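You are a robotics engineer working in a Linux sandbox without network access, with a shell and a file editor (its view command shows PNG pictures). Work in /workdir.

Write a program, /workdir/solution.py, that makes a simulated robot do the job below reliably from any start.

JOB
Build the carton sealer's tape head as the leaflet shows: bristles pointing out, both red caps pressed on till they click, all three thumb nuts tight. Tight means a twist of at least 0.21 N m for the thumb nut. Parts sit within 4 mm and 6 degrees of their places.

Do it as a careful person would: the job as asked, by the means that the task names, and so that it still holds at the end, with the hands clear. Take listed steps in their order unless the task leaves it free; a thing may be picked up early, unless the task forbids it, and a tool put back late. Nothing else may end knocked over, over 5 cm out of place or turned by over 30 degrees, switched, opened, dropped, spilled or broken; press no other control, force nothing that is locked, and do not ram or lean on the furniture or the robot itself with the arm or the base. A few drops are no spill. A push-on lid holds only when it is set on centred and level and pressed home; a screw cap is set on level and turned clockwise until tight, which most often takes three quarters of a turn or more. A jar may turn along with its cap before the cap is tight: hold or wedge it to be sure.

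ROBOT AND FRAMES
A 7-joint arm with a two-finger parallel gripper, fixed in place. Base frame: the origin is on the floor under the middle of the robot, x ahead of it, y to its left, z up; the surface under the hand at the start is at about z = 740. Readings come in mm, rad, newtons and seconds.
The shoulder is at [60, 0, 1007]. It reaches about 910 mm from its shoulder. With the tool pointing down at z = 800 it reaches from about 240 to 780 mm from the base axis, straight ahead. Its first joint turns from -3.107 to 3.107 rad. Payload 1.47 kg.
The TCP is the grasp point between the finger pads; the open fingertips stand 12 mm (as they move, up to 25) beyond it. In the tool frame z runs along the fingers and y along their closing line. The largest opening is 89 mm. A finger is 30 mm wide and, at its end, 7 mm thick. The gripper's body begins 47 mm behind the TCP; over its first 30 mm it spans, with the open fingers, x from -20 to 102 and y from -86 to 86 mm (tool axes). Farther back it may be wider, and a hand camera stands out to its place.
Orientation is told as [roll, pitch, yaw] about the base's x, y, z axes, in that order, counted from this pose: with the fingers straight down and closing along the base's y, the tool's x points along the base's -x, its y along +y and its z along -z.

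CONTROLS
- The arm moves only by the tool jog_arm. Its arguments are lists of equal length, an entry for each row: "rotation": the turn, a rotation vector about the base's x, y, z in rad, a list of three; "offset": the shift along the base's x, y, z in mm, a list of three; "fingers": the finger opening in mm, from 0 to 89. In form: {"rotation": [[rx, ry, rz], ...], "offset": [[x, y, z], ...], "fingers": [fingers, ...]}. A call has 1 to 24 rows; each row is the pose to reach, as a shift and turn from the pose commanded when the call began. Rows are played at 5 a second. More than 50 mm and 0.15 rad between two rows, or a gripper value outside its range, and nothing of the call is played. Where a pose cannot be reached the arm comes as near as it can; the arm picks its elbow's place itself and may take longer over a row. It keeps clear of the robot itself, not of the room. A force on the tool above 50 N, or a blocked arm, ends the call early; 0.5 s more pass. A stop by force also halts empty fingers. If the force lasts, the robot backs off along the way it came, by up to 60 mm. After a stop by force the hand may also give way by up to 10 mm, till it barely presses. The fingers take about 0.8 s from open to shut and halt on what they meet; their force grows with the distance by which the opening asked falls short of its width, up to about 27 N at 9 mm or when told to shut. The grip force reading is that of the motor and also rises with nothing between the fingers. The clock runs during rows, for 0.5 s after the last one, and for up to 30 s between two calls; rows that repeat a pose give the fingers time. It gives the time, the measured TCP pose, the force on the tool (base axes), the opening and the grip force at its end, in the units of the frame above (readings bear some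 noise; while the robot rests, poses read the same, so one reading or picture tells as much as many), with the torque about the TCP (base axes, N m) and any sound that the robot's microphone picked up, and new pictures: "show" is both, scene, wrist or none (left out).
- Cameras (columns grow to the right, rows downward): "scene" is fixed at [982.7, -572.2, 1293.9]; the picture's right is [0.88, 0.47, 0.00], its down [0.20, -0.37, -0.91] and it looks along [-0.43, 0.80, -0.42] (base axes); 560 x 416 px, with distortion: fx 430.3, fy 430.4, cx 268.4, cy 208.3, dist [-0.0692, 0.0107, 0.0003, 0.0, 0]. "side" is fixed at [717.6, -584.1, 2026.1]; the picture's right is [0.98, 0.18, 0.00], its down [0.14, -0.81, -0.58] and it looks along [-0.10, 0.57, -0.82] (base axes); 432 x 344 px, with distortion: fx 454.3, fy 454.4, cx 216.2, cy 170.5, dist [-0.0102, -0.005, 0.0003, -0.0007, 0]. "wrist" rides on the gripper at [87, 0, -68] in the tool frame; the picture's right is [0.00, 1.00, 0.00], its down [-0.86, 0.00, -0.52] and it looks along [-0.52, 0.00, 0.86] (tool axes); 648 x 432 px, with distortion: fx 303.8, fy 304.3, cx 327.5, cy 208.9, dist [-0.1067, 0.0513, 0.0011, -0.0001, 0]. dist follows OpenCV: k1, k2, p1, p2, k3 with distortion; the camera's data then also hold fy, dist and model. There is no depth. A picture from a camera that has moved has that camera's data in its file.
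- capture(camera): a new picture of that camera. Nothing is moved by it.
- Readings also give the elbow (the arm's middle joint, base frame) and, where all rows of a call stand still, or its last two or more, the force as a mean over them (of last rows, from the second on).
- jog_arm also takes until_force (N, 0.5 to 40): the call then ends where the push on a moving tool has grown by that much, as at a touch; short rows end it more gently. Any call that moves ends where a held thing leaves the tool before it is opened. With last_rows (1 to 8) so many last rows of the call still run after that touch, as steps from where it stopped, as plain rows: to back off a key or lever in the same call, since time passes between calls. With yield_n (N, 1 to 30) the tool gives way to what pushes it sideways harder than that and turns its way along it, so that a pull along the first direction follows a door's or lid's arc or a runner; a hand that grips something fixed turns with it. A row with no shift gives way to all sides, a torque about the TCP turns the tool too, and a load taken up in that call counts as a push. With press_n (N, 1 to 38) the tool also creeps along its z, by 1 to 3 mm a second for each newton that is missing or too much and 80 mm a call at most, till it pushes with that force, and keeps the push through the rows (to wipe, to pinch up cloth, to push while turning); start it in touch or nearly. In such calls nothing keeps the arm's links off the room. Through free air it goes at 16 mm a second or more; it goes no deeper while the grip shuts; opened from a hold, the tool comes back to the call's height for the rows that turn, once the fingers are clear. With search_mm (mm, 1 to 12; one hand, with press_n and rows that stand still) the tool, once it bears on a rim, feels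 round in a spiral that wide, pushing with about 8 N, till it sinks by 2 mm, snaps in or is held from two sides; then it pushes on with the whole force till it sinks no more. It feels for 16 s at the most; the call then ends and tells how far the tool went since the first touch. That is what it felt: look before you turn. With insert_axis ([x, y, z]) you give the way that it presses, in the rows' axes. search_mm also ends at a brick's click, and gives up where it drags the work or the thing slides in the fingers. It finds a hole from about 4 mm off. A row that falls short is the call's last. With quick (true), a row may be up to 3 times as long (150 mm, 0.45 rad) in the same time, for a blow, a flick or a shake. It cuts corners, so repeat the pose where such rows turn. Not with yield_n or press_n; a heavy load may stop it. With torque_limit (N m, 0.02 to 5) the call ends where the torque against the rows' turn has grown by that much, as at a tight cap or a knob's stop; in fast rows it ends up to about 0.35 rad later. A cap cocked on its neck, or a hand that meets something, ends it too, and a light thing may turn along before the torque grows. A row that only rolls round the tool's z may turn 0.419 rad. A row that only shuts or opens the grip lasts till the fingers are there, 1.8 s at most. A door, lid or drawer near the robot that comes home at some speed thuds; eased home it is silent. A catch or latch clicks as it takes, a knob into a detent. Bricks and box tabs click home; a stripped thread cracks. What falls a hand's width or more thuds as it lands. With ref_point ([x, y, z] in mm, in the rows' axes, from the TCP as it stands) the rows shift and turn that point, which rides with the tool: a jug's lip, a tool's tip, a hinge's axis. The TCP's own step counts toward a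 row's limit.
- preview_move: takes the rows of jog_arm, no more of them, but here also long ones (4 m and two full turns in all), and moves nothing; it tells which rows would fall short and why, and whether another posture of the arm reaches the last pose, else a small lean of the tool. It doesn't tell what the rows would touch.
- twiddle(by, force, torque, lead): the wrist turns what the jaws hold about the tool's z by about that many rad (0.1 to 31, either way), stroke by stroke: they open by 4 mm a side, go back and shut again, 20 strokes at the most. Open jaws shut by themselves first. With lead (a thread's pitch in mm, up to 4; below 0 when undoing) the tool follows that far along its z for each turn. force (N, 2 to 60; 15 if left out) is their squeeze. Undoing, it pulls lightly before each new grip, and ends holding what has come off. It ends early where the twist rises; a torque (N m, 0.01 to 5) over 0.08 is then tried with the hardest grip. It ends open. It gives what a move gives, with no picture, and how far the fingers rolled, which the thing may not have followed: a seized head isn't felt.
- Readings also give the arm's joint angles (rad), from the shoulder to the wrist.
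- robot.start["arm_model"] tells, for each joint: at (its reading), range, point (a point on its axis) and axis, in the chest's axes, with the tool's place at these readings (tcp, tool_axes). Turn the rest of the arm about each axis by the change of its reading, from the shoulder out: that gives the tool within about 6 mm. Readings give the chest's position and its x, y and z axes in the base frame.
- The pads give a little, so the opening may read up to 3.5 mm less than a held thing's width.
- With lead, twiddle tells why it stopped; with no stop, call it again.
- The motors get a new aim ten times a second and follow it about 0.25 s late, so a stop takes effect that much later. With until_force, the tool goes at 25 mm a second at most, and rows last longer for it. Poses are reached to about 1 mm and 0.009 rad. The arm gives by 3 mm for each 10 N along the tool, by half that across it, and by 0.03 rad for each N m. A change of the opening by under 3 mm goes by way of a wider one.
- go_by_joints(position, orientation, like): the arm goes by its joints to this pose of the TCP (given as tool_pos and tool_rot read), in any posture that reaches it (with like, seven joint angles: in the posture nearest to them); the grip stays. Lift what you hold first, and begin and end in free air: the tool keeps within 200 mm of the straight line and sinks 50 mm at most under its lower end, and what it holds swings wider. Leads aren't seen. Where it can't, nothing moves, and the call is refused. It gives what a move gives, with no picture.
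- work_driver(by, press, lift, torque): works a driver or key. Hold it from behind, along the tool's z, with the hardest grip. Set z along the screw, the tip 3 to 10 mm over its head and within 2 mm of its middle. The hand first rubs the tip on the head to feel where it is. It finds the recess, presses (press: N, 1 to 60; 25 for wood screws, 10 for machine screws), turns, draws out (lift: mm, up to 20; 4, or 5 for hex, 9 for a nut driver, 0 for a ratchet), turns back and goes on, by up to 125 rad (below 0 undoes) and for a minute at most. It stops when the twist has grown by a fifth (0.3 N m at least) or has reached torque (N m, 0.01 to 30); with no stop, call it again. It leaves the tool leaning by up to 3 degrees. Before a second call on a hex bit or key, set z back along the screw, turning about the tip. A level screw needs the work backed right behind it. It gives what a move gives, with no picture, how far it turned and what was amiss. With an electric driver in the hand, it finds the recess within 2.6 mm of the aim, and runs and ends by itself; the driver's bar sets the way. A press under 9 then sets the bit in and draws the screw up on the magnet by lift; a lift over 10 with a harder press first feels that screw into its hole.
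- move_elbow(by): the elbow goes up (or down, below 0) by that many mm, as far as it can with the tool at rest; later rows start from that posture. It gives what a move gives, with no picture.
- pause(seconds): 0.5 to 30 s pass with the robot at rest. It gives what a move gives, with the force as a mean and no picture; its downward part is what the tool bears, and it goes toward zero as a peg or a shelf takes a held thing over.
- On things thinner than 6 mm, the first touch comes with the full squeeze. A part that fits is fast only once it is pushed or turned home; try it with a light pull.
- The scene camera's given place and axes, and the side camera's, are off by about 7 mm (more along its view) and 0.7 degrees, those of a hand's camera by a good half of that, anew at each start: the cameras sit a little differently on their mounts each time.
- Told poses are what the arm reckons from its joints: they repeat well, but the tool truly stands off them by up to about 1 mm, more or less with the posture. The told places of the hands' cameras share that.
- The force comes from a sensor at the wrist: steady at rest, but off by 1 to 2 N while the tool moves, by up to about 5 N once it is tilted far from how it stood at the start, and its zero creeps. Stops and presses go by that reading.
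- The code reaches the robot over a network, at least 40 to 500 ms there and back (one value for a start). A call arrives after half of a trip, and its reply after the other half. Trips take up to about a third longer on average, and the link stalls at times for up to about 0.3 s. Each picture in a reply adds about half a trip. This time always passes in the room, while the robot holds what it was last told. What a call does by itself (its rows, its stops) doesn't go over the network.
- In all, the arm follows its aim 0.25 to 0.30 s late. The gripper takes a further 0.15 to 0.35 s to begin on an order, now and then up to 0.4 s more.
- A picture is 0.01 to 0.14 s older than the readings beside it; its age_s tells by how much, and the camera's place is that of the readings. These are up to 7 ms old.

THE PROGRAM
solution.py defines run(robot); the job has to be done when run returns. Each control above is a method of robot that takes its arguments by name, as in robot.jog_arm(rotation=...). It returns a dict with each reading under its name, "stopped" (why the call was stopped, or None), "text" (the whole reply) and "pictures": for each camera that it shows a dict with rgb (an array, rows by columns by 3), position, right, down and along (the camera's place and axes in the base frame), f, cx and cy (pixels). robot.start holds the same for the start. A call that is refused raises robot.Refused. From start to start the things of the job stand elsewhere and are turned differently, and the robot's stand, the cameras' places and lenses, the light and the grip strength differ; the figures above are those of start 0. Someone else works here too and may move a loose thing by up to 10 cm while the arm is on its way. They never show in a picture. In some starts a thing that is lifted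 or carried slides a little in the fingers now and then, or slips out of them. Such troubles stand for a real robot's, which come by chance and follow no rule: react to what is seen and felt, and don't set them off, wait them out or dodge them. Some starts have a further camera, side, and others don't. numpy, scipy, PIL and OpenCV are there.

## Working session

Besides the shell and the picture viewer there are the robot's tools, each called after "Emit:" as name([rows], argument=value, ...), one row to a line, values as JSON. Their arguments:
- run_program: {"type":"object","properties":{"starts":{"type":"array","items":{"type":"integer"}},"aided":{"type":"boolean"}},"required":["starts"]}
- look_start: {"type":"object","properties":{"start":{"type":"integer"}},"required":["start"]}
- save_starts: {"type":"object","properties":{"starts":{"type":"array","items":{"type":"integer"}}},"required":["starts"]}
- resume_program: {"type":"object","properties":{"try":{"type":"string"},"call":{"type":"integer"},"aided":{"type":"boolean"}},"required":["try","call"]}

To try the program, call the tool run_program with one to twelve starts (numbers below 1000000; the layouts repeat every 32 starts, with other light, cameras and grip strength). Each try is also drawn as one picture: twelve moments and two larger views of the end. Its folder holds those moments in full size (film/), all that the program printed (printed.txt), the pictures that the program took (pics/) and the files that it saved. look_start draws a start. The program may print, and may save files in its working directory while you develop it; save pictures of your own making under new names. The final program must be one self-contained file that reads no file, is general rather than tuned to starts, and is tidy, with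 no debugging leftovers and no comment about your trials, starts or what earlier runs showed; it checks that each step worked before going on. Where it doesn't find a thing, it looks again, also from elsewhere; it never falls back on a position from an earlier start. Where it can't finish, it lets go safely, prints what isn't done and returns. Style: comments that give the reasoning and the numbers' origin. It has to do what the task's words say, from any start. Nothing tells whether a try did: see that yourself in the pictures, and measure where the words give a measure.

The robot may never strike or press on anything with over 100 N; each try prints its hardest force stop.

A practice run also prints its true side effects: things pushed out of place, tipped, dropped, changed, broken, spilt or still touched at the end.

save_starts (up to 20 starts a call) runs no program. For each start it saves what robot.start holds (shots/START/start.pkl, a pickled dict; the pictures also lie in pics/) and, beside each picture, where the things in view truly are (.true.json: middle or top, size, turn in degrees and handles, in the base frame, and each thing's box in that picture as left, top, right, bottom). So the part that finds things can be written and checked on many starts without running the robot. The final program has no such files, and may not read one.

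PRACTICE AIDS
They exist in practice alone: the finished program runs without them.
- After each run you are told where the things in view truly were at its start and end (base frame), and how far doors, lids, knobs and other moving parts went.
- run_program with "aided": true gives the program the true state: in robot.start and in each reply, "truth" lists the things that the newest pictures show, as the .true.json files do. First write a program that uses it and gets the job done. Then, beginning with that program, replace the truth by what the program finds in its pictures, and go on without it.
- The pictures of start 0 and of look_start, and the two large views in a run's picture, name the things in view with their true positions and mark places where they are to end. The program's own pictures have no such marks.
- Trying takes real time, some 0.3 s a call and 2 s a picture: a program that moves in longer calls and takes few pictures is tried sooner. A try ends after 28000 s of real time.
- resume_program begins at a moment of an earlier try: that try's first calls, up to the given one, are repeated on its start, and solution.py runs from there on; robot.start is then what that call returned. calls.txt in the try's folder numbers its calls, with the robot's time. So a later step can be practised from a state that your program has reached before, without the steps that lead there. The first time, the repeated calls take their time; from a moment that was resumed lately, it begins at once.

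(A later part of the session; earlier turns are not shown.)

Emit:
run_program(starts=[0,1,4,5,12,13,14,16,19,23,26,30])

```text
start 0: the program ran to its end; ended at 223 s after 104 calls; force stops 0; side effects: none; picture: runs/011_start0/film.png
truly, at the start (base frame, mm): tape head side plate middle [521.0, 367.0, 784.0], turned 122.0 degrees; black spacer middle [152.0, 401.0, 771.0], turned 37.0 degrees; black spacer middle [407.0, 606.0, 771.0], turned 15.0 degrees; black spacer middle [338.0, 695.0, 771.0], turned -86.0 degrees; white guide roller middle [423.0, 278.0, 767.0], turned -31.0 degrees; white guide roller middle [315.0, 453.0, 767.0], turned -122.0 degrees; knurled brass roller middle [105.0, 615.0, 767.0], turned -18.0 degrees; yellow swing arm middle [666.0, 257.0, 775.0], turned 51.0 degrees; orange rubber roller middle [14.0, 520.0, 765.0], turned 96.0 degrees; yellow swing arm middle [491.0, 132.0, 775.0], turned 101.0 degrees; orange rubber roller middle [352.0, 487.0, 765.0], turned 138.0 degrees; black link bar middle [350.0, 235.0, 759.0], turned -24.0 degrees; blue tape brush middle [571.0, -19.0, 770.0], turned 23.0 degrees; cover plate middle [857.0, 131.0, 766.0], turned 65.0 degrees; red retaining cap middle [431.0, 513.0, 748.0], turned 3.0 degrees; red retaining cap middle [209.0, 687.0, 748.0], turned -25.0 degrees
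truly, at the end (base frame, mm): tape head side plate middle [521.0, 367.0, 784.0], turned 122.0 degrees; black spacer middle [152.0, 401.0, 771.0], turned 37.0 degrees; black spacer middle [407.0, 606.0, 771.0], turned 15.0 degrees; black spacer middle [338.0, 695.0, 771.0], turned -86.0 degrees; white guide roller middle [423.0, 278.0, 767.0], turned -31.0 degrees; white guide roller middle [315.0, 453.0, 767.0], turned -122.0 degrees; knurled brass roller middle [105.0, 615.0, 767.0], turned -18.0 degrees; yellow swing arm middle [579.0, 323.0, 784.0], turned -3.0 degrees; orange rubber roller middle [14.0, 520.0, 765.0], turned 96.0 degrees; yellow swing arm middle [508.0, 438.0, 784.0], turned 67.0 degrees; orange rubber roller middle [352.0, 487.0, 765.0], turned 138.0 degrees; black link bar middle [550.0, 385.0, 761.0], turned -58.0 degrees; blue tape brush middle [526.0, 113.0, 757.0], turned 105.0 degrees; cover plate middle [857.0, 131.0, 766.0], turned 65.0 degrees; red retaining cap middle [431.0, 513.0, 748.0], turned 3.0 degrees; red retaining cap middle [209.0, 687.0, 748.0], turned -25.0 degrees
tape brush: it has slid too far in the fingers
tape brush: the arm fell short on its way
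tape brush: the arm fell short on its way
tape brush: the arm fell short on its way
lf.find_head(views)
    ~~~~~~~~~~~~~~^^^^^^^
  File "solution.py", line 1507, in find_head
    if search.settle(Thing(PLATE, self.plate.T)) < FOUND:
       ~~~~~~~~~~~~~^^^^^^^^^^^^^^^^^^^^^^^^^^^^
  File "solution.py", line 712, in settle
    return 0.5 * (fit(thing, views, self.known, resting_doubt(thing, leaning), reaches=reaches) + self.likeness(thing))
                  ~~~^^^^^^^^^^^^^^^^^^^^^^^^^^^^^^^^^^^^^^^^^^^^^^^^^^^^^^^^^^^^^^^^^^^^^^^^^^
  File "solution.py", line 532, in fit
    J, offsets, found = (np.concatenate(rows) for rows in zip(*[edge_equations(v, thing, others, reach) for v in views]))
    ^^^^^^^^^^^^^^^^^
ValueError: not enough values to unpack (expected 3, got 0)

calls 105 time 222.3 cpu 70

start 1: the program ran to its end; ended at 1262 s after 364 calls; force stops 0; side effects: none; picture: runs/011_start1/film.png
truly, at the start (base frame, mm): tape head side plate middle [502.0, 373.0, 784.0], turned 124.0 degrees; black spacer middle [137.0, 448.0, 771.0], turned 52.0 degrees; black spacer middle [166.0, 424.0, 771.0], turned -72.0 degrees; black spacer middle [186.0, 614.0, 780.0], turned -57.0 degrees; white guide roller middle [617.0, 460.0, 767.0], turned -173.0 degrees; white guide roller middle [44.0, 615.0, 751.0], turned 47.0 degrees; knurled brass roller middle [90.0, 740.0, 767.0], turned 176.0 degrees; yellow swing arm middle [527.0, 142.0, 775.0], turned -29.0 degrees; orange rubber roller middle [224.0, 685.0, 765.0], turned -159.0 degrees; yellow swing arm middle [693.0, 174.0, 775.0], turned 147.0 degrees; orange rubber roller middle [355.0, 647.0, 765.0], turned 101.0 degrees; black link bar middle [367.0, 293.0, 759.0],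 turned -61.0 degrees; blue tape brush middle [657.0, 11.0, 770.0], turned 93.0 degrees; cover plate middle [866.0, 200.0, 770.0], turned 124.0 degrees; red retaining cap middle [395.0, 612.0, 748.0], turned -39.0 degrees; red retaining cap middle [346.0, 758.0, 748.0], turned -164.0 degrees
truly, at the end (base frame, mm): tape head side plate middle [502.0, 373.0, 784.0], turned 124.0 degrees; black spacer middle [404.0, 439.0, 780.0], turned 23.0 degrees; black spacer middle [527.0, 257.0, 780.0], turned -110.0 degrees; black spacer middle [505.0, 375.0, 780.0], turned -95.0 degrees; white guide roller middle [509.0, 290.0, 782.0], turned -164.0 degrees; white guide roller middle [428.0, 409.0, 782.0], turned -166.0 degrees; knurled brass roller middle [468.0, 349.0, 782.0], turned 130.0 degrees; yellow swing arm middle [563.0, 332.0, 784.0], turned -1.0 degrees; orange rubber roller middle [608.0, 331.0, 782.0], turned 125.0 degrees; yellow swing arm middle [486.0, 444.0, 784.0], turned 70.0 degrees; orange rubber roller middle [501.0, 487.0, 782.0], turned 93.0 degrees; black link bar middle [530.0, 392.0, 760.0], turned -56.0 degrees; blue tape brush middle [553.0, 408.0, 779.0], turned 124.0 degrees; cover plate middle [503.0, 372.0, 827.0], turned 124.0 degrees; red retaining cap middle [608.0, 331.0, 816.0], turned -69.0 degrees; red retaining cap middle [501.0, 486.0, 816.0], turned 172.0 degrees
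orange roller: the fingers shut to 0 mm, not 36
The tape head is built: all parts seen on their seats, both caps clicked, all nuts tight.
calls 365 time 1262.1 cpu 213

start 4: the program ran to its end; ended at 195 s after 84 calls; force stops 0; side effects: none; picture: runs/011_start4/film.png
truly, at the start (base frame, mm): tape head side plate middle [531.0, -114.0, 784.0], turned 34.0 degrees; black spacer middle [414.0, 175.0, 780.0], turned 176.0 degrees; black spacer middle [312.0, 157.0, 771.0], turned -22.0 degrees; black spacer middle [415.0, 99.0, 780.0], turned 107.0 degrees; white guide roller middle [373.0, 110.0, 776.0], turned -79.0 degrees; white guide roller middle [313.0, 289.0, 767.0], turned 159.0 degrees; knurled brass roller middle [461.0, 163.0, 776.0], turned 104.0 degrees; yellow swing arm middle [412.0, -388.0, 775.0], turned -137.0 degrees; orange rubber roller middle [409.0, 344.0, 765.0], turned 175.0 degrees; yellow swing arm middle [363.0, -517.0, 775.0], turned -91.0 degrees; orange rubber roller middle [313.0, -1.0, 765.0], turned 37.0 degrees; black link bar middle [342.0, -240.0, 759.0], turned -92.0 degrees; blue tape brush middle [314.0, -641.0, 770.0], turned 138.0 degrees; cover plate middle [571.0, -437.0, 772.0], turned 95.0 degrees; red retaining cap middle [645.0, 61.0, 748.0], turned -130.0 degrees; red retaining cap middle [542.0, 171.0, 748.0], turned -77.0 degrees
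truly, at the end (base frame, mm): tape head side plate middle [531.0, -114.0, 784.0], turned 34.0 degrees; black spacer middle [414.0, 175.0, 780.0], turned 176.0 degrees; black spacer middle [312.0, 157.0, 771.0], turned -22.0 degrees; black spacer middle [415.0, 99.0, 780.0], turned 107.0 degrees; white guide roller middle [373.0, 110.0, 776.0], turned -79.0 degrees; white guide roller middle [313.0, 289.0, 767.0], turned 159.0 degrees; knurled brass roller middle [461.0, 163.0, 776.0], turned 104.0 degrees; yellow swing arm middle [490.0, -174.0, 784.0], turned -91.0 degrees; orange rubber roller middle [409.0, 344.0, 765.0], turned 175.0 degrees; yellow swing arm middle [602.0, -98.0, 784.0], turned -21.0 degrees; orange rubber roller middle [313.0, -1.0, 765.0], turned 37.0 degrees; black link bar middle [551.0, -142.0, 761.0], turned -146.0 degrees; blue tape brush middle [317.0, -720.0, 768.0], turned 101.0 degrees; cover plate middle [571.0, -437.0, 772.0], turned 95.0 degrees; red retaining cap middle [645.0, 61.0, 748.0], turned -130.0 degrees; red retaining cap middle [542.0, 171.0, 748.0], turned -77.0 degrees
tape brush: none is in sight
lf.find_head(views)
    ~~~~~~~~~~~~~~^^^^^^^
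  File "solution.py", line 1507, in find_head
    if search.settle(Thing(PLATE, self.plate.T)) < FOUND:
       ~~~~~~~~~~~~~^^^^^^^^^^^^^^^^^^^^^^^^^^^^
  File "solution.py", line 712, in settle
    return 0.5 * (fit(thing, views, self.known, resting_doubt(thing, leaning), reaches=reaches) + self.likeness(thing))
                  ~~~^^^^^^^^^^^^^^^^^^^^^^^^^^^^^^^^^^^^^^^^^^^^^^^^^^^^^^^^^^^^^^^^^^^^^^^^^^
  File "solution.py", line 532, in fit
    J, offsets, found = (np.concatenate(rows) for rows in zip(*[edge_equations(v, thing, others, reach) for v in views]))
    ^^^^^^^^^^^^^^^^^
ValueError: not enough values to unpack (expected 3, got 0)

calls 85 time 194.2 cpu 73

start 5: the program ran to its end; ended at 1371 s after 367 calls; force stops 0; side effects: none; picture: runs/011_start5/film.png
truly, at the start (base frame, mm): tape head side plate middle [582.0, 215.0, 784.0], turned -50.0 degrees; black spacer middle [433.0, 549.0, 771.0], turned 177.0 degrees; black spacer middle [707.0, 251.0, 771.0], turned -16.0 degrees; black spacer middle [541.0, 603.0, 771.0], turned -112.0 degrees; white guide roller middle [436.0, 202.0, 767.0], turned -168.0 degrees; white guide roller middle [238.0, 272.0, 767.0], turned 108.0 degrees; knurled brass roller middle [480.0, 172.0, 767.0], turned 127.0 degrees; yellow swing arm middle [635.0, -13.0, 775.0], turned -160.0 degrees; orange rubber roller middle [254.0, 518.0, 765.0], turned -65.0 degrees; yellow swing arm middle [799.0, -74.0, 775.0], turned 148.0 degrees; orange rubber roller middle [452.0, 362.0, 758.0], turned 134.0 degrees; black link bar middle [492.0, 69.0, 759.0], turned -50.0 degrees; blue tape brush middle [743.0, 95.0, 770.0], turned 70.0 degrees; cover plate middle [955.0, 29.0, 768.0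], turned 96.0 degrees; red retaining cap middle [227.0, 602.0, 748.0], turned 41.0 degrees; red retaining cap middle [314.0, 498.0, 748.0], turned 48.0 degrees
truly, at the end (base frame, mm): tape head side plate middle [582.0, 215.0, 784.0], turned -50.0 degrees; black spacer middle [687.0, 160.0, 780.0], turned 105.0 degrees; black spacer middle [544.0, 328.0, 780.0], turned 57.0 degrees; black spacer middle [579.0, 213.0, 780.0], turned -138.0 degrees; white guide roller middle [567.0, 297.0, 782.0], turned -90.0 degrees; white guide roller middle [660.0, 187.0, 782.0], turned 54.0 degrees; knurled brass roller middle [613.0, 242.0, 782.0], turned 129.0 degrees; yellow swing arm middle [517.0, 250.0, 784.0], turned -175.0 degrees; orange rubber roller middle [594.0, 104.0, 782.0], turned -121.0 degrees; yellow swing arm middle [606.0, 147.0, 784.0], turned -105.0 degrees; orange rubber roller middle [472.0, 246.0, 782.0], turned 162.0 degrees; black link bar middle [555.0, 194.0, 760.0], turned -49.0 degrees; blue tape brush middle [535.0, 176.0, 779.0], turned -50.0 degrees; cover plate middle [582.0, 216.0, 827.0], turned -50.0 degrees; red retaining cap middle [594.0, 103.0, 816.0], turned -23.0 degrees; red retaining cap middle [472.0, 245.0, 816.0], turned 1.0 degrees
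swing arm: stopped in row 21: the held thing left the tool; the commanded pose is now the measured one
swing arm: stopped in row 6: the held thing left the tool; the commanded pose is now the measured one
The tape head is built: all parts seen on their seats, both caps clicked, all nuts tight.
calls 368 time 1371.4 cpu 272

start 12: the program ran to its end; ended at 1143 s after 343 calls; force stops 0; side effects: none; picture: runs/011_start12/film.png
truly, at the start (base frame, mm): tape head side plate middle [573.0, 343.0, 784.0], turned 45.0 degrees; black spacer middle [434.0, 649.0, 771.0], turned 35.0 degrees; black spacer middle [437.0, 461.0, 771.0], turned -37.0 degrees; black spacer middle [255.0, 472.0, 780.0], turned -132.0 degrees; white guide roller middle [486.0, 478.0, 767.0], turned 130.0 degrees; white guide roller middle [367.0, 563.0, 767.0], turned -64.0 degrees; knurled brass roller middle [452.0, 137.0, 767.0], turned 102.0 degrees; yellow swing arm middle [548.0, 63.0, 775.0], turned -58.0 degrees; orange rubber roller middle [184.0, 687.0, 765.0], turned 117.0 degrees; yellow swing arm middle [687.0, 319.0, 775.0], turned -137.0 degrees; orange rubber roller middle [301.0, 727.0, 765.0], turned -75.0 degrees; black link bar middle [357.0, 254.0, 759.0], turned -44.0 degrees; blue tape brush middle [645.0, 189.0, 770.0], turned -30.0 degrees; cover plate middle [803.0, 59.0, 756.0], turned 9.0 degrees; red retaining cap middle [90.0, 483.0, 748.0], turned 37.0 degrees; red retaining cap middle [541.0, 459.0, 748.0], turned -89.0 degrees
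truly, at the end (base frame, mm): tape head side plate middle [573.0, 343.0, 784.0], turned 45.0 degrees; black spacer middle [575.0, 341.0, 780.0], turned 42.0 degrees; black spacer middle [463.0, 296.0, 780.0], turned -52.0 degrees; black spacer middle [619.0, 452.0, 780.0], turned -110.0 degrees; white guide roller middle [493.0, 321.0, 782.0], turned 118.0 degrees; white guide roller middle [594.0, 423.0, 782.0], turned -57.0 degrees; knurled brass roller middle [543.0, 372.0, 782.0], turned 45.0 degrees; yellow swing arm middle [639.0, 373.0, 784.0], turned -9.0 degrees; orange rubber roller middle [684.0, 366.0, 782.0], turned 38.0 degrees; yellow swing arm middle [544.0, 276.0, 784.0], turned -79.0 degrees; orange rubber roller middle [553.0, 232.0, 782.0], turned -121.0 degrees; black link bar middle [598.0, 319.0, 760.0], turned -135.0 degrees; blue tape brush middle [617.0, 300.0, 779.0], turned 45.0 degrees; cover plate middle [572.0, 343.0, 827.0], turned 45.0 degrees; red retaining cap middle [684.0, 366.0, 816.0], turned 26.0 degrees; red retaining cap middle [553.0, 232.0, 816.0], turned -78.0 degrees
The tape head is built: all parts seen on their seats, both caps clicked, all nuts tight.
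calls 344 time 1143.1 cpu 173

start 13: the program ran to its end; ended at 1341 s after 395 calls; force stops 0; side effects: none; picture: runs/011_start13/film.png
truly, at the start (base frame, mm): tape head side plate middle [476.0, 376.0, 784.0], turned -48.0 degrees; black spacer middle [345.0, 496.0, 771.0], turned -79.0 degrees; black spacer middle [447.0, 613.0, 771.0], turned 53.0 degrees; black spacer middle [408.0, 582.0, 771.0], turned -98.0 degrees; white guide roller middle [638.0, 375.0, 767.0], turned -68.0 degrees; white guide roller middle [380.0, 796.0, 767.0], turned 146.0 degrees; knurled brass roller middle [271.0, 319.0, 767.0], turned -129.0 degrees; yellow swing arm middle [582.0, 200.0, 775.0], turned -179.0 degrees; orange rubber roller middle [99.0, 623.0, 765.0], turned -80.0 degrees; yellow swing arm middle [663.0, 68.0, 775.0], turned 145.0 degrees; orange rubber roller middle [274.0, 631.0, 765.0], turned 51.0 degrees; black link bar middle [385.0, 249.0, 759.0], turned -24.0 degrees; blue tape brush middle [807.0, 30.0, 770.0], turned -45.0 degrees; cover plate middle [903.0, 203.0, 771.0], turned 115.0 degrees; red retaining cap middle [343.0, 616.0, 748.0], turned -72.0 degrees; red retaining cap middle [331.0, 378.0, 748.0], turned 171.0 degrees
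truly, at the end (base frame, mm): tape head side plate middle [475.0, 375.0, 784.0], turned -47.0 degrees; black spacer middle [434.0, 487.0, 780.0], turned 7.0 degrees; black spacer middle [472.0, 373.0, 780.0], turned 52.0 degrees; black spacer middle [583.0, 324.0, 780.0], turned -165.0 degrees; white guide roller middle [458.0, 457.0, 782.0], turned -7.0 degrees; white guide roller middle [555.0, 351.0, 782.0], turned 66.0 degrees; knurled brass roller middle [506.0, 403.0, 782.0], turned -144.0 degrees; yellow swing arm middle [410.0, 408.0, 784.0], turned -172.0 degrees; orange rubber roller middle [492.0, 263.0, 782.0], turned -90.0 degrees; yellow swing arm middle [502.0, 307.0, 784.0], turned -102.0 degrees; orange rubber roller middle [366.0, 402.0, 782.0], turned 33.0 degrees; black link bar middle [451.0, 352.0, 760.0], turned -48.0 degrees; blue tape brush middle [431.0, 334.0, 779.0], turned -47.0 degrees; cover plate middle [475.0, 376.0, 827.0], turned -48.0 degrees; red retaining cap middle [366.0, 402.0, 816.0], turned -99.0 degrees; red retaining cap middle [492.0, 263.0, 816.0], turned 150.0 degrees
red cap: none is in sight
red cap: none is in sight
black spacer: it is not on its seat
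The tape head is built: all parts seen on their seats, both caps clicked, all nuts tight.
calls 396 time 1340.7 cpu 257

start 14: the program ran to its end; ended at 1915 s after 371 calls; force stops 0; side effects: none; picture: runs/011_start14/film.png
truly, at the start (base frame, mm): tape head side plate middle [634.0, 185.0, 784.0], turned 142.0 degrees; black spacer middle [433.0, 409.0, 771.0], turned -161.0 degrees; black spacer middle [105.0, 450.0, 771.0], turned 64.0 degrees; black spacer middle [436.0, 53.0, 771.0], turned -55.0 degrees; white guide roller middle [283.0, 239.0, 767.0], turned -93.0 degrees; white guide roller middle [550.0, 394.0, 767.0], turned -129.0 degrees; knurled brass roller middle [192.0, 412.0, 776.0], turned -129.0 degrees; yellow swing arm middle [664.0, -127.0, 775.0], turned -119.0 degrees; orange rubber roller middle [462.0, 652.0, 765.0], turned 138.0 degrees; yellow swing arm middle [614.0, -7.0, 775.0], turned -26.0 degrees; orange rubber roller middle [339.0, 178.0, 765.0], turned -22.0 degrees; black link bar middle [492.0, 115.0, 759.0], turned -80.0 degrees; blue tape brush middle [749.0, -58.0, 770.0], turned 164.0 degrees; cover plate middle [913.0, 23.0, 771.0], turned -7.0 degrees; red retaining cap middle [181.0, 503.0, 748.0], turned -117.0 degrees; red retaining cap middle [419.0, 532.0, 748.0], turned 141.0 degrees
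truly, at the end (base frame, mm): tape head side plate middle [634.0, 185.0, 784.0], turned 142.0 degrees; black spacer middle [520.0, 217.0, 780.0], turned 161.0 degrees; black spacer middle [636.0, 188.0, 780.0], turned -3.0 degrees; black spacer middle [694.0, 82.0, 780.0], turned -86.0 degrees; white guide roller middle [552.0, 196.0, 782.0], turned -134.0 degrees; white guide roller middle [666.0, 108.0, 782.0], turned 172.0 degrees; knurled brass roller middle [609.0, 152.0, 782.0], turned -81.0 degrees; yellow swing arm middle [598.0, 247.0, 784.0], turned 86.0 degrees; orange rubber roller middle [601.0, 292.0, 782.0], turned 108.0 degrees; yellow swing arm middle [704.0, 164.0, 784.0], turned 17.0 degrees; orange rubber roller middle [747.0, 177.0, 782.0], turned -70.0 degrees; black link bar middle [656.0, 211.0, 760.0], turned -38.0 degrees; blue tape brush middle [672.0, 233.0, 779.0], turned 142.0 degrees; cover plate middle [634.0, 184.0, 827.0], turned 142.0 degrees; red retaining cap middle [601.0, 292.0, 816.0], turned -165.0 degrees; red retaining cap middle [747.0, 177.0, 816.0], turned 99.0 degrees
thumb nut: stopped in row 12: the held thing left the tool; the commanded pose is now the measured one
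thumb nut: it has not come tight
thumb nut: the arm fell short on its way
thumb nut: the arm fell short on its way
thumb nut: the arm fell short on its way
thumb nut: the arm fell short on its way
thumb nut: the arm fell short on its way
thumb nut: the arm fell short on its way
Stopped, as the thumb nut could not be fitted. Not fitted: thumb nut, thumb nut.
calls 372 time 1915.2 cpu 215

start 16: the program ran to its end; ended at 1344 s after 348 calls; force stops 0; side effects: none; picture: runs/011_start16/film.png
truly, at the start (base frame, mm): tape head side plate middle [569.0, 289.0, 784.0], turned 146.0 degrees; black spacer middle [112.0, 693.0, 771.0], turned -99.0 degrees; black spacer middle [344.0, 140.0, 771.0], turned -176.0 degrees; black spacer middle [393.0, 676.0, 771.0], turned 81.0 degrees; white guide roller middle [150.0, 627.0, 751.0], turned -135.0 degrees; white guide roller middle [340.0, 716.0, 767.0], turned -134.0 degrees; knurled brass roller middle [180.0, 691.0, 767.0], turned -78.0 degrees; yellow swing arm middle [445.0, 81.0, 775.0], turned 142.0 degrees; orange rubber roller middle [229.0, 345.0, 758.0], turned -33.0 degrees; yellow swing arm middle [415.0, 257.0, 775.0], turned -28.0 degrees; orange rubber roller middle [427.0, 611.0, 765.0], turned 172.0 degrees; black link bar middle [342.0, 222.0, 759.0], turned -45.0 degrees; blue tape brush middle [488.0, 166.0, 770.0], turned -156.0 degrees; cover plate middle [758.0, 34.0, 769.0], turned -43.0 degrees; red retaining cap middle [265.0, 637.0, 748.0], turned -130.0 degrees; red retaining cap middle [403.0, 416.0, 748.0], turned -104.0 degrees
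truly, at the end (base frame, mm): tape head side plate middle [569.0, 289.0, 784.0], turned 146.0 degrees; black spacer middle [571.0, 292.0, 780.0], turned 175.0 degrees; black spacer middle [635.0, 190.0, 780.0], turned 176.0 degrees; black spacer middle [453.0, 314.0, 780.0], turned 140.0 degrees; white guide roller middle [487.0, 295.0, 782.0], turned -128.0 degrees; white guide roller middle [605.0, 214.0, 782.0], turned 105.0 degrees; knurled brass roller middle [546.0, 254.0, 782.0], turned -54.0 degrees; yellow swing arm middle [528.0, 349.0, 784.0], turned 91.0 degrees; orange rubber roller middle [528.0, 394.0, 782.0], turned 70.0 degrees; yellow swing arm middle [641.0, 272.0, 784.0], turned 20.0 degrees; orange rubber roller middle [683.0, 288.0, 782.0], turned 138.0 degrees; black link bar middle [589.0, 316.0, 760.0], turned -34.0 degrees; blue tape brush middle [604.0, 340.0, 779.0], turned 146.0 degrees; cover plate middle [570.0, 289.0, 827.0], turned 146.0 degrees; red retaining cap middle [527.0, 394.0, 816.0], turned -163.0 degrees; red retaining cap middle [683.0, 288.0, 816.0], turned -129.0 degrees
The tape head is built: all parts seen on their seats, both caps clicked, all nuts tight.
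calls 349 time 1343.8 cpu 196

start 19: the program ran to its end; ended at 1235 s after 324 calls; force stops 0; side effects: none; picture: runs/011_start19/film.png
truly, at the start (base frame, mm): tape head side plate middle [476.0, 26.0, 784.0], turned -91.0 degrees; black spacer middle [579.0, 81.0, 771.0], turned 134.0 degrees; black spacer middle [596.0, 407.0, 771.0], turned 71.0 degrees; black spacer middle [430.0, 542.0, 771.0], turned -133.0 degrees; white guide roller middle [271.0, 240.0, 767.0], turned -138.0 degrees; white guide roller middle [268.0, 354.0, 767.0], turned 75.0 degrees; knurled brass roller middle [414.0, 191.0, 776.0], turned 46.0 degrees; yellow swing arm middle [272.0, -262.0, 775.0], turned 75.0 degrees; orange rubber roller middle [543.0, 493.0, 765.0], turned -19.0 degrees; yellow swing arm middle [435.0, -254.0, 775.0], turned -106.0 degrees; orange rubber roller middle [538.0, 267.0, 765.0], turned -41.0 degrees; black link bar middle [283.0, -29.0, 759.0], turned -87.0 degrees; blue tape brush middle [339.0, -167.0, 770.0], turned 76.0 degrees; cover plate middle [580.0, -291.0, 770.0], turned 99.0 degrees; red retaining cap middle [272.0, 412.0, 748.0], turned 74.0 degrees; red retaining cap middle [264.0, 284.0, 748.0], turned -118.0 degrees
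truly, at the end (base frame, mm): tape head side plate middle [476.0, 26.0, 784.0], turned -91.0 degrees; black spacer middle [523.0, 135.0, 780.0], turned -174.0 degrees; black spacer middle [518.0, -85.0, 780.0], turned 40.0 degrees; black spacer middle [472.0, 26.0, 780.0], turned 175.0 degrees; white guide roller middle [519.0, 97.0, 782.0], turned -160.0 degrees; white guide roller middle [516.0, -47.0, 782.0], turned -66.0 degrees; knurled brass roller middle [517.0, 25.0, 782.0], turned -41.0 degrees; yellow swing arm middle [448.0, -41.0, 784.0], turned -146.0 degrees; orange rubber roller middle [410.0, -66.0, 782.0], turned -75.0 degrees; yellow swing arm middle [451.0, 95.0, 784.0], turned 143.0 degrees; orange rubber roller middle [415.0, 121.0, 782.0], turned -52.0 degrees; black link bar middle [442.0, 27.0, 760.0], turned -91.0 degrees; blue tape brush middle [414.0, 28.0, 779.0], turned -92.0 degrees; cover plate middle [476.0, 26.0, 827.0], turned -91.0 degrees; red retaining cap middle [410.0, -66.0, 816.0], turned 0.0 degrees; red retaining cap middle [415.0, 121.0, 816.0], turned -169.0 degrees
The tape head is built: all parts seen on their seats, both caps clicked, all nuts tight.
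calls 325 time 1235.2 cpu 225

start 23: the program ran to its end; ended at 1282 s after 353 calls; force stops 0; side effects: none; picture: runs/011_start23/film.png
truly, at the start (base frame, mm): tape head side plate middle [391.0, 364.0, 784.0], turned -49.0 degrees; black spacer middle [274.0, 617.0, 771.0], turned 8.0 degrees; black spacer middle [215.0, 338.0, 771.0], turned 123.0 degrees; black spacer middle [239.0, 746.0, 771.0], turned -63.0 degrees; white guide roller middle [175.0, 715.0, 767.0], turned 108.0 degrees; white guide roller middle [6.0, 614.0, 767.0], turned -116.0 degrees; knurled brass roller middle [483.0, 445.0, 767.0], turned -66.0 degrees; yellow swing arm middle [586.0, 88.0, 775.0], turned -34.0 degrees; orange rubber roller middle [99.0, 390.0, 765.0], turned 51.0 degrees; yellow swing arm middle [609.0, 284.0, 775.0], turned 168.0 degrees; orange rubber roller middle [380.0, 751.0, 765.0], turned -54.0 degrees; black link bar middle [300.0, 266.0, 759.0], turned -52.0 degrees; blue tape brush middle [448.0, 100.0, 770.0], turned 43.0 degrees; cover plate middle [817.0, 165.0, 769.0], turned -163.0 degrees; red retaining cap middle [221.0, 705.0, 748.0], turned -138.0 degrees; red retaining cap middle [158.0, 343.0, 748.0], turned 175.0 degrees
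truly, at the end (base frame, mm): tape head side plate middle [391.0, 364.0, 784.0], turned -49.0 degrees; black spacer middle [497.0, 310.0, 780.0], turned 2.0 degrees; black spacer middle [351.0, 476.0, 780.0], turned 169.0 degrees; black spacer middle [388.0, 361.0, 780.0], turned -91.0 degrees; white guide roller middle [374.0, 445.0, 782.0], turned 143.0 degrees; white guide roller middle [469.0, 337.0, 782.0], turned 114.0 degrees; knurled brass roller middle [422.0, 391.0, 782.0], turned -64.0 degrees; yellow swing arm middle [416.0, 295.0, 784.0], turned -103.0 degrees; orange rubber roller middle [281.0, 392.0, 782.0], turned 28.0 degrees; yellow swing arm middle [326.0, 397.0, 784.0], turned -174.0 degrees; orange rubber roller middle [405.0, 252.0, 782.0], turned -85.0 degrees; black link bar middle [365.0, 342.0, 760.0], turned -49.0 degrees; blue tape brush middle [345.0, 323.0, 779.0], turned -49.0 degrees; cover plate middle [391.0, 363.0, 827.0], turned -49.0 degrees; red retaining cap middle [405.0, 251.0, 816.0], turned -175.0 degrees; red retaining cap middle [281.0, 393.0, 816.0], turned 132.0 degrees
The tape head is built: all parts seen on their seats, both caps clicked, all nuts tight.
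calls 354 time 1281.8 cpu 206

start 26: the program ran to its end; ended at 628 s after 258 calls; force stops 0; side effects: none; picture: runs/011_start26/film.png
truly, at the start (base frame, mm): tape head side plate middle [527.0, -129.0, 784.0], turned 51.0 degrees; black spacer middle [566.0, 340.0, 771.0], turned -148.0 degrees; black spacer middle [601.0, 298.0, 771.0], turned 97.0 degrees; black spacer middle [448.0, 251.0, 780.0], turned -98.0 degrees; white guide roller middle [521.0, 93.0, 767.0], turned -156.0 degrees; white guide roller middle [333.0, 352.0, 767.0], turned 163.0 degrees; knurled brass roller middle [308.0, 83.0, 767.0], turned 175.0 degrees; yellow swing arm middle [379.0, -488.0, 775.0], turned 172.0 degrees; orange rubber roller middle [659.0, 134.0, 765.0], turned 62.0 degrees; yellow swing arm middle [295.0, -107.0, 775.0], turned 79.0 degrees; orange rubber roller middle [534.0, 126.0, 758.0], turned -85.0 degrees; black link bar middle [355.0, -100.0, 759.0], turned -90.0 degrees; blue tape brush middle [675.0, -416.0, 770.0], turned -47.0 degrees; cover plate middle [552.0, -420.0, 772.0], turned -92.0 degrees; red retaining cap middle [548.0, 44.0, 748.0], turned 58.0 degrees; red retaining cap middle [567.0, 97.0, 748.0], turned 102.0 degrees
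truly, at the end (base frame, mm): tape head side plate middle [527.0, -129.0, 784.0], turned 51.0 degrees; black spacer middle [566.0, 340.0, 771.0], turned -148.0 degrees; black spacer middle [601.0, 298.0, 771.0], turned 97.0 degrees; black spacer middle [448.0, 251.0, 780.0], turned -98.0 degrees; white guide roller middle [521.0, 93.0, 767.0], turned -156.0 degrees; white guide roller middle [333.0, 352.0, 767.0], turned 163.0 degrees; knurled brass roller middle [308.0, 83.0, 767.0], turned 175.0 degrees; yellow swing arm middle [591.0, -93.0, 784.0], turned -5.0 degrees; orange rubber roller middle [518.0, -242.0, 782.0], turned 22.0 degrees; yellow swing arm middle [505.0, -198.0, 784.0], turned -74.0 degrees; orange rubber roller middle [534.0, 126.0, 758.0], turned -85.0 degrees; black link bar middle [554.0, -151.0, 761.0], turned -129.0 degrees; blue tape brush middle [575.0, -167.0, 779.0], turned 51.0 degrees; cover plate middle [552.0, -420.0, 772.0], turned -92.0 degrees; red retaining cap middle [548.0, 44.0, 748.0], turned 58.0 degrees; red retaining cap middle [567.0, 97.0, 748.0], turned 102.0 degrees
swing arm: the arm fell short on its way
swing arm: the arm fell short on its way
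swing arm: the arm fell short on its way
link bar: none is in sight
link bar: the arm fell short on its way
orange roller: the fingers cannot get at it
orange roller: the fingers cannot get at it
orange roller: the fingers cannot get at it
orange roller: the fingers cannot get at it
orange roller: the fingers cannot get at it
orange roller: the arm fell short on its way
orange roller: the fingers cannot get at it
orange roller: the arm fell short on its way
Stopped, as the orange roller could not be fitted. Not fitted: orange roller, red cap, red cap, white roller, white roller, brass roller, black spacer, black spacer, black spacer, cover plate, thumb nut, thumb nut, thumb nut.
calls 259 time 627.8 cpu 333

start 30: the program ran to its end; ended at 1238 s after 355 calls; force stops 0; side effects: none; picture: runs/011_start30/film.png
truly, at the start (base frame, mm): tape head side plate middle [579.0, -61.0, 784.0], turned -102.0 degrees; black spacer middle [332.0, 185.0, 771.0], turned 73.0 degrees; black spacer middle [553.0, 307.0, 771.0], turned -18.0 degrees; black spacer middle [554.0, 378.0, 771.0], turned 52.0 degrees; white guide roller middle [672.0, 248.0, 767.0], turned -130.0 degrees; white guide roller middle [305.0, 337.0, 767.0], turned -60.0 degrees; knurled brass roller middle [318.0, 120.0, 767.0], turned 132.0 degrees; yellow swing arm middle [338.0, -249.0, 775.0], turned -87.0 degrees; orange rubber roller middle [603.0, 177.0, 765.0], turned -88.0 degrees; yellow swing arm middle [450.0, -260.0, 775.0], turned 13.0 degrees; orange rubber roller middle [612.0, 260.0, 765.0], turned -8.0 degrees; black link bar middle [314.0, -50.0, 759.0], turned -90.0 degrees; blue tape brush middle [333.0, -435.0, 770.0], turned 109.0 degrees; cover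 plate middle [526.0, -453.0, 773.0], turned 3.0 degrees; red retaining cap middle [723.0, 206.0, 748.0], turned 173.0 degrees; red retaining cap middle [546.0, 224.0, 748.0], turned 22.0 degrees
truly, at the end (base frame, mm): tape head side plate middle [579.0, -61.0, 784.0], turned -102.0 degrees; black spacer middle [600.0, -178.0, 780.0], turned 66.0 degrees; black spacer middle [644.0, 38.0, 780.0], turned -31.0 degrees; black spacer middle [575.0, -60.0, 780.0], turned 7.0 degrees; white guide roller middle [634.0, 1.0, 782.0], turned -151.0 degrees; white guide roller middle [605.0, -139.0, 782.0], turned -129.0 degrees; knurled brass roller middle [619.0, -69.0, 782.0], turned 99.0 degrees; yellow swing arm middle [539.0, -122.0, 784.0], turned -157.0 degrees; orange rubber roller middle [536.0, 44.0, 782.0], turned -101.0 degrees; yellow swing arm middle [567.0, 11.0, 784.0], turned 133.0 degrees; orange rubber roller middle [498.0, -140.0, 782.0], turned -7.0 degrees; black link bar middle [546.0, -54.0, 760.0], turned -102.0 degrees; blue tape brush middle [519.0, -48.0, 779.0], turned -102.0 degrees; cover plate middle [579.0, -61.0, 827.0], turned -102.0 degrees; red retaining cap middle [498.0, -140.0, 816.0], turned 122.0 degrees; red retaining cap middle [536.0, 44.0, 816.0], turned 2.0 degrees
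cover plate: it is not on its seat
The tape head is built: all parts seen on their seats, both caps clicked, all nuts tight.
calls 356 time 1238.3 cpu 231
```

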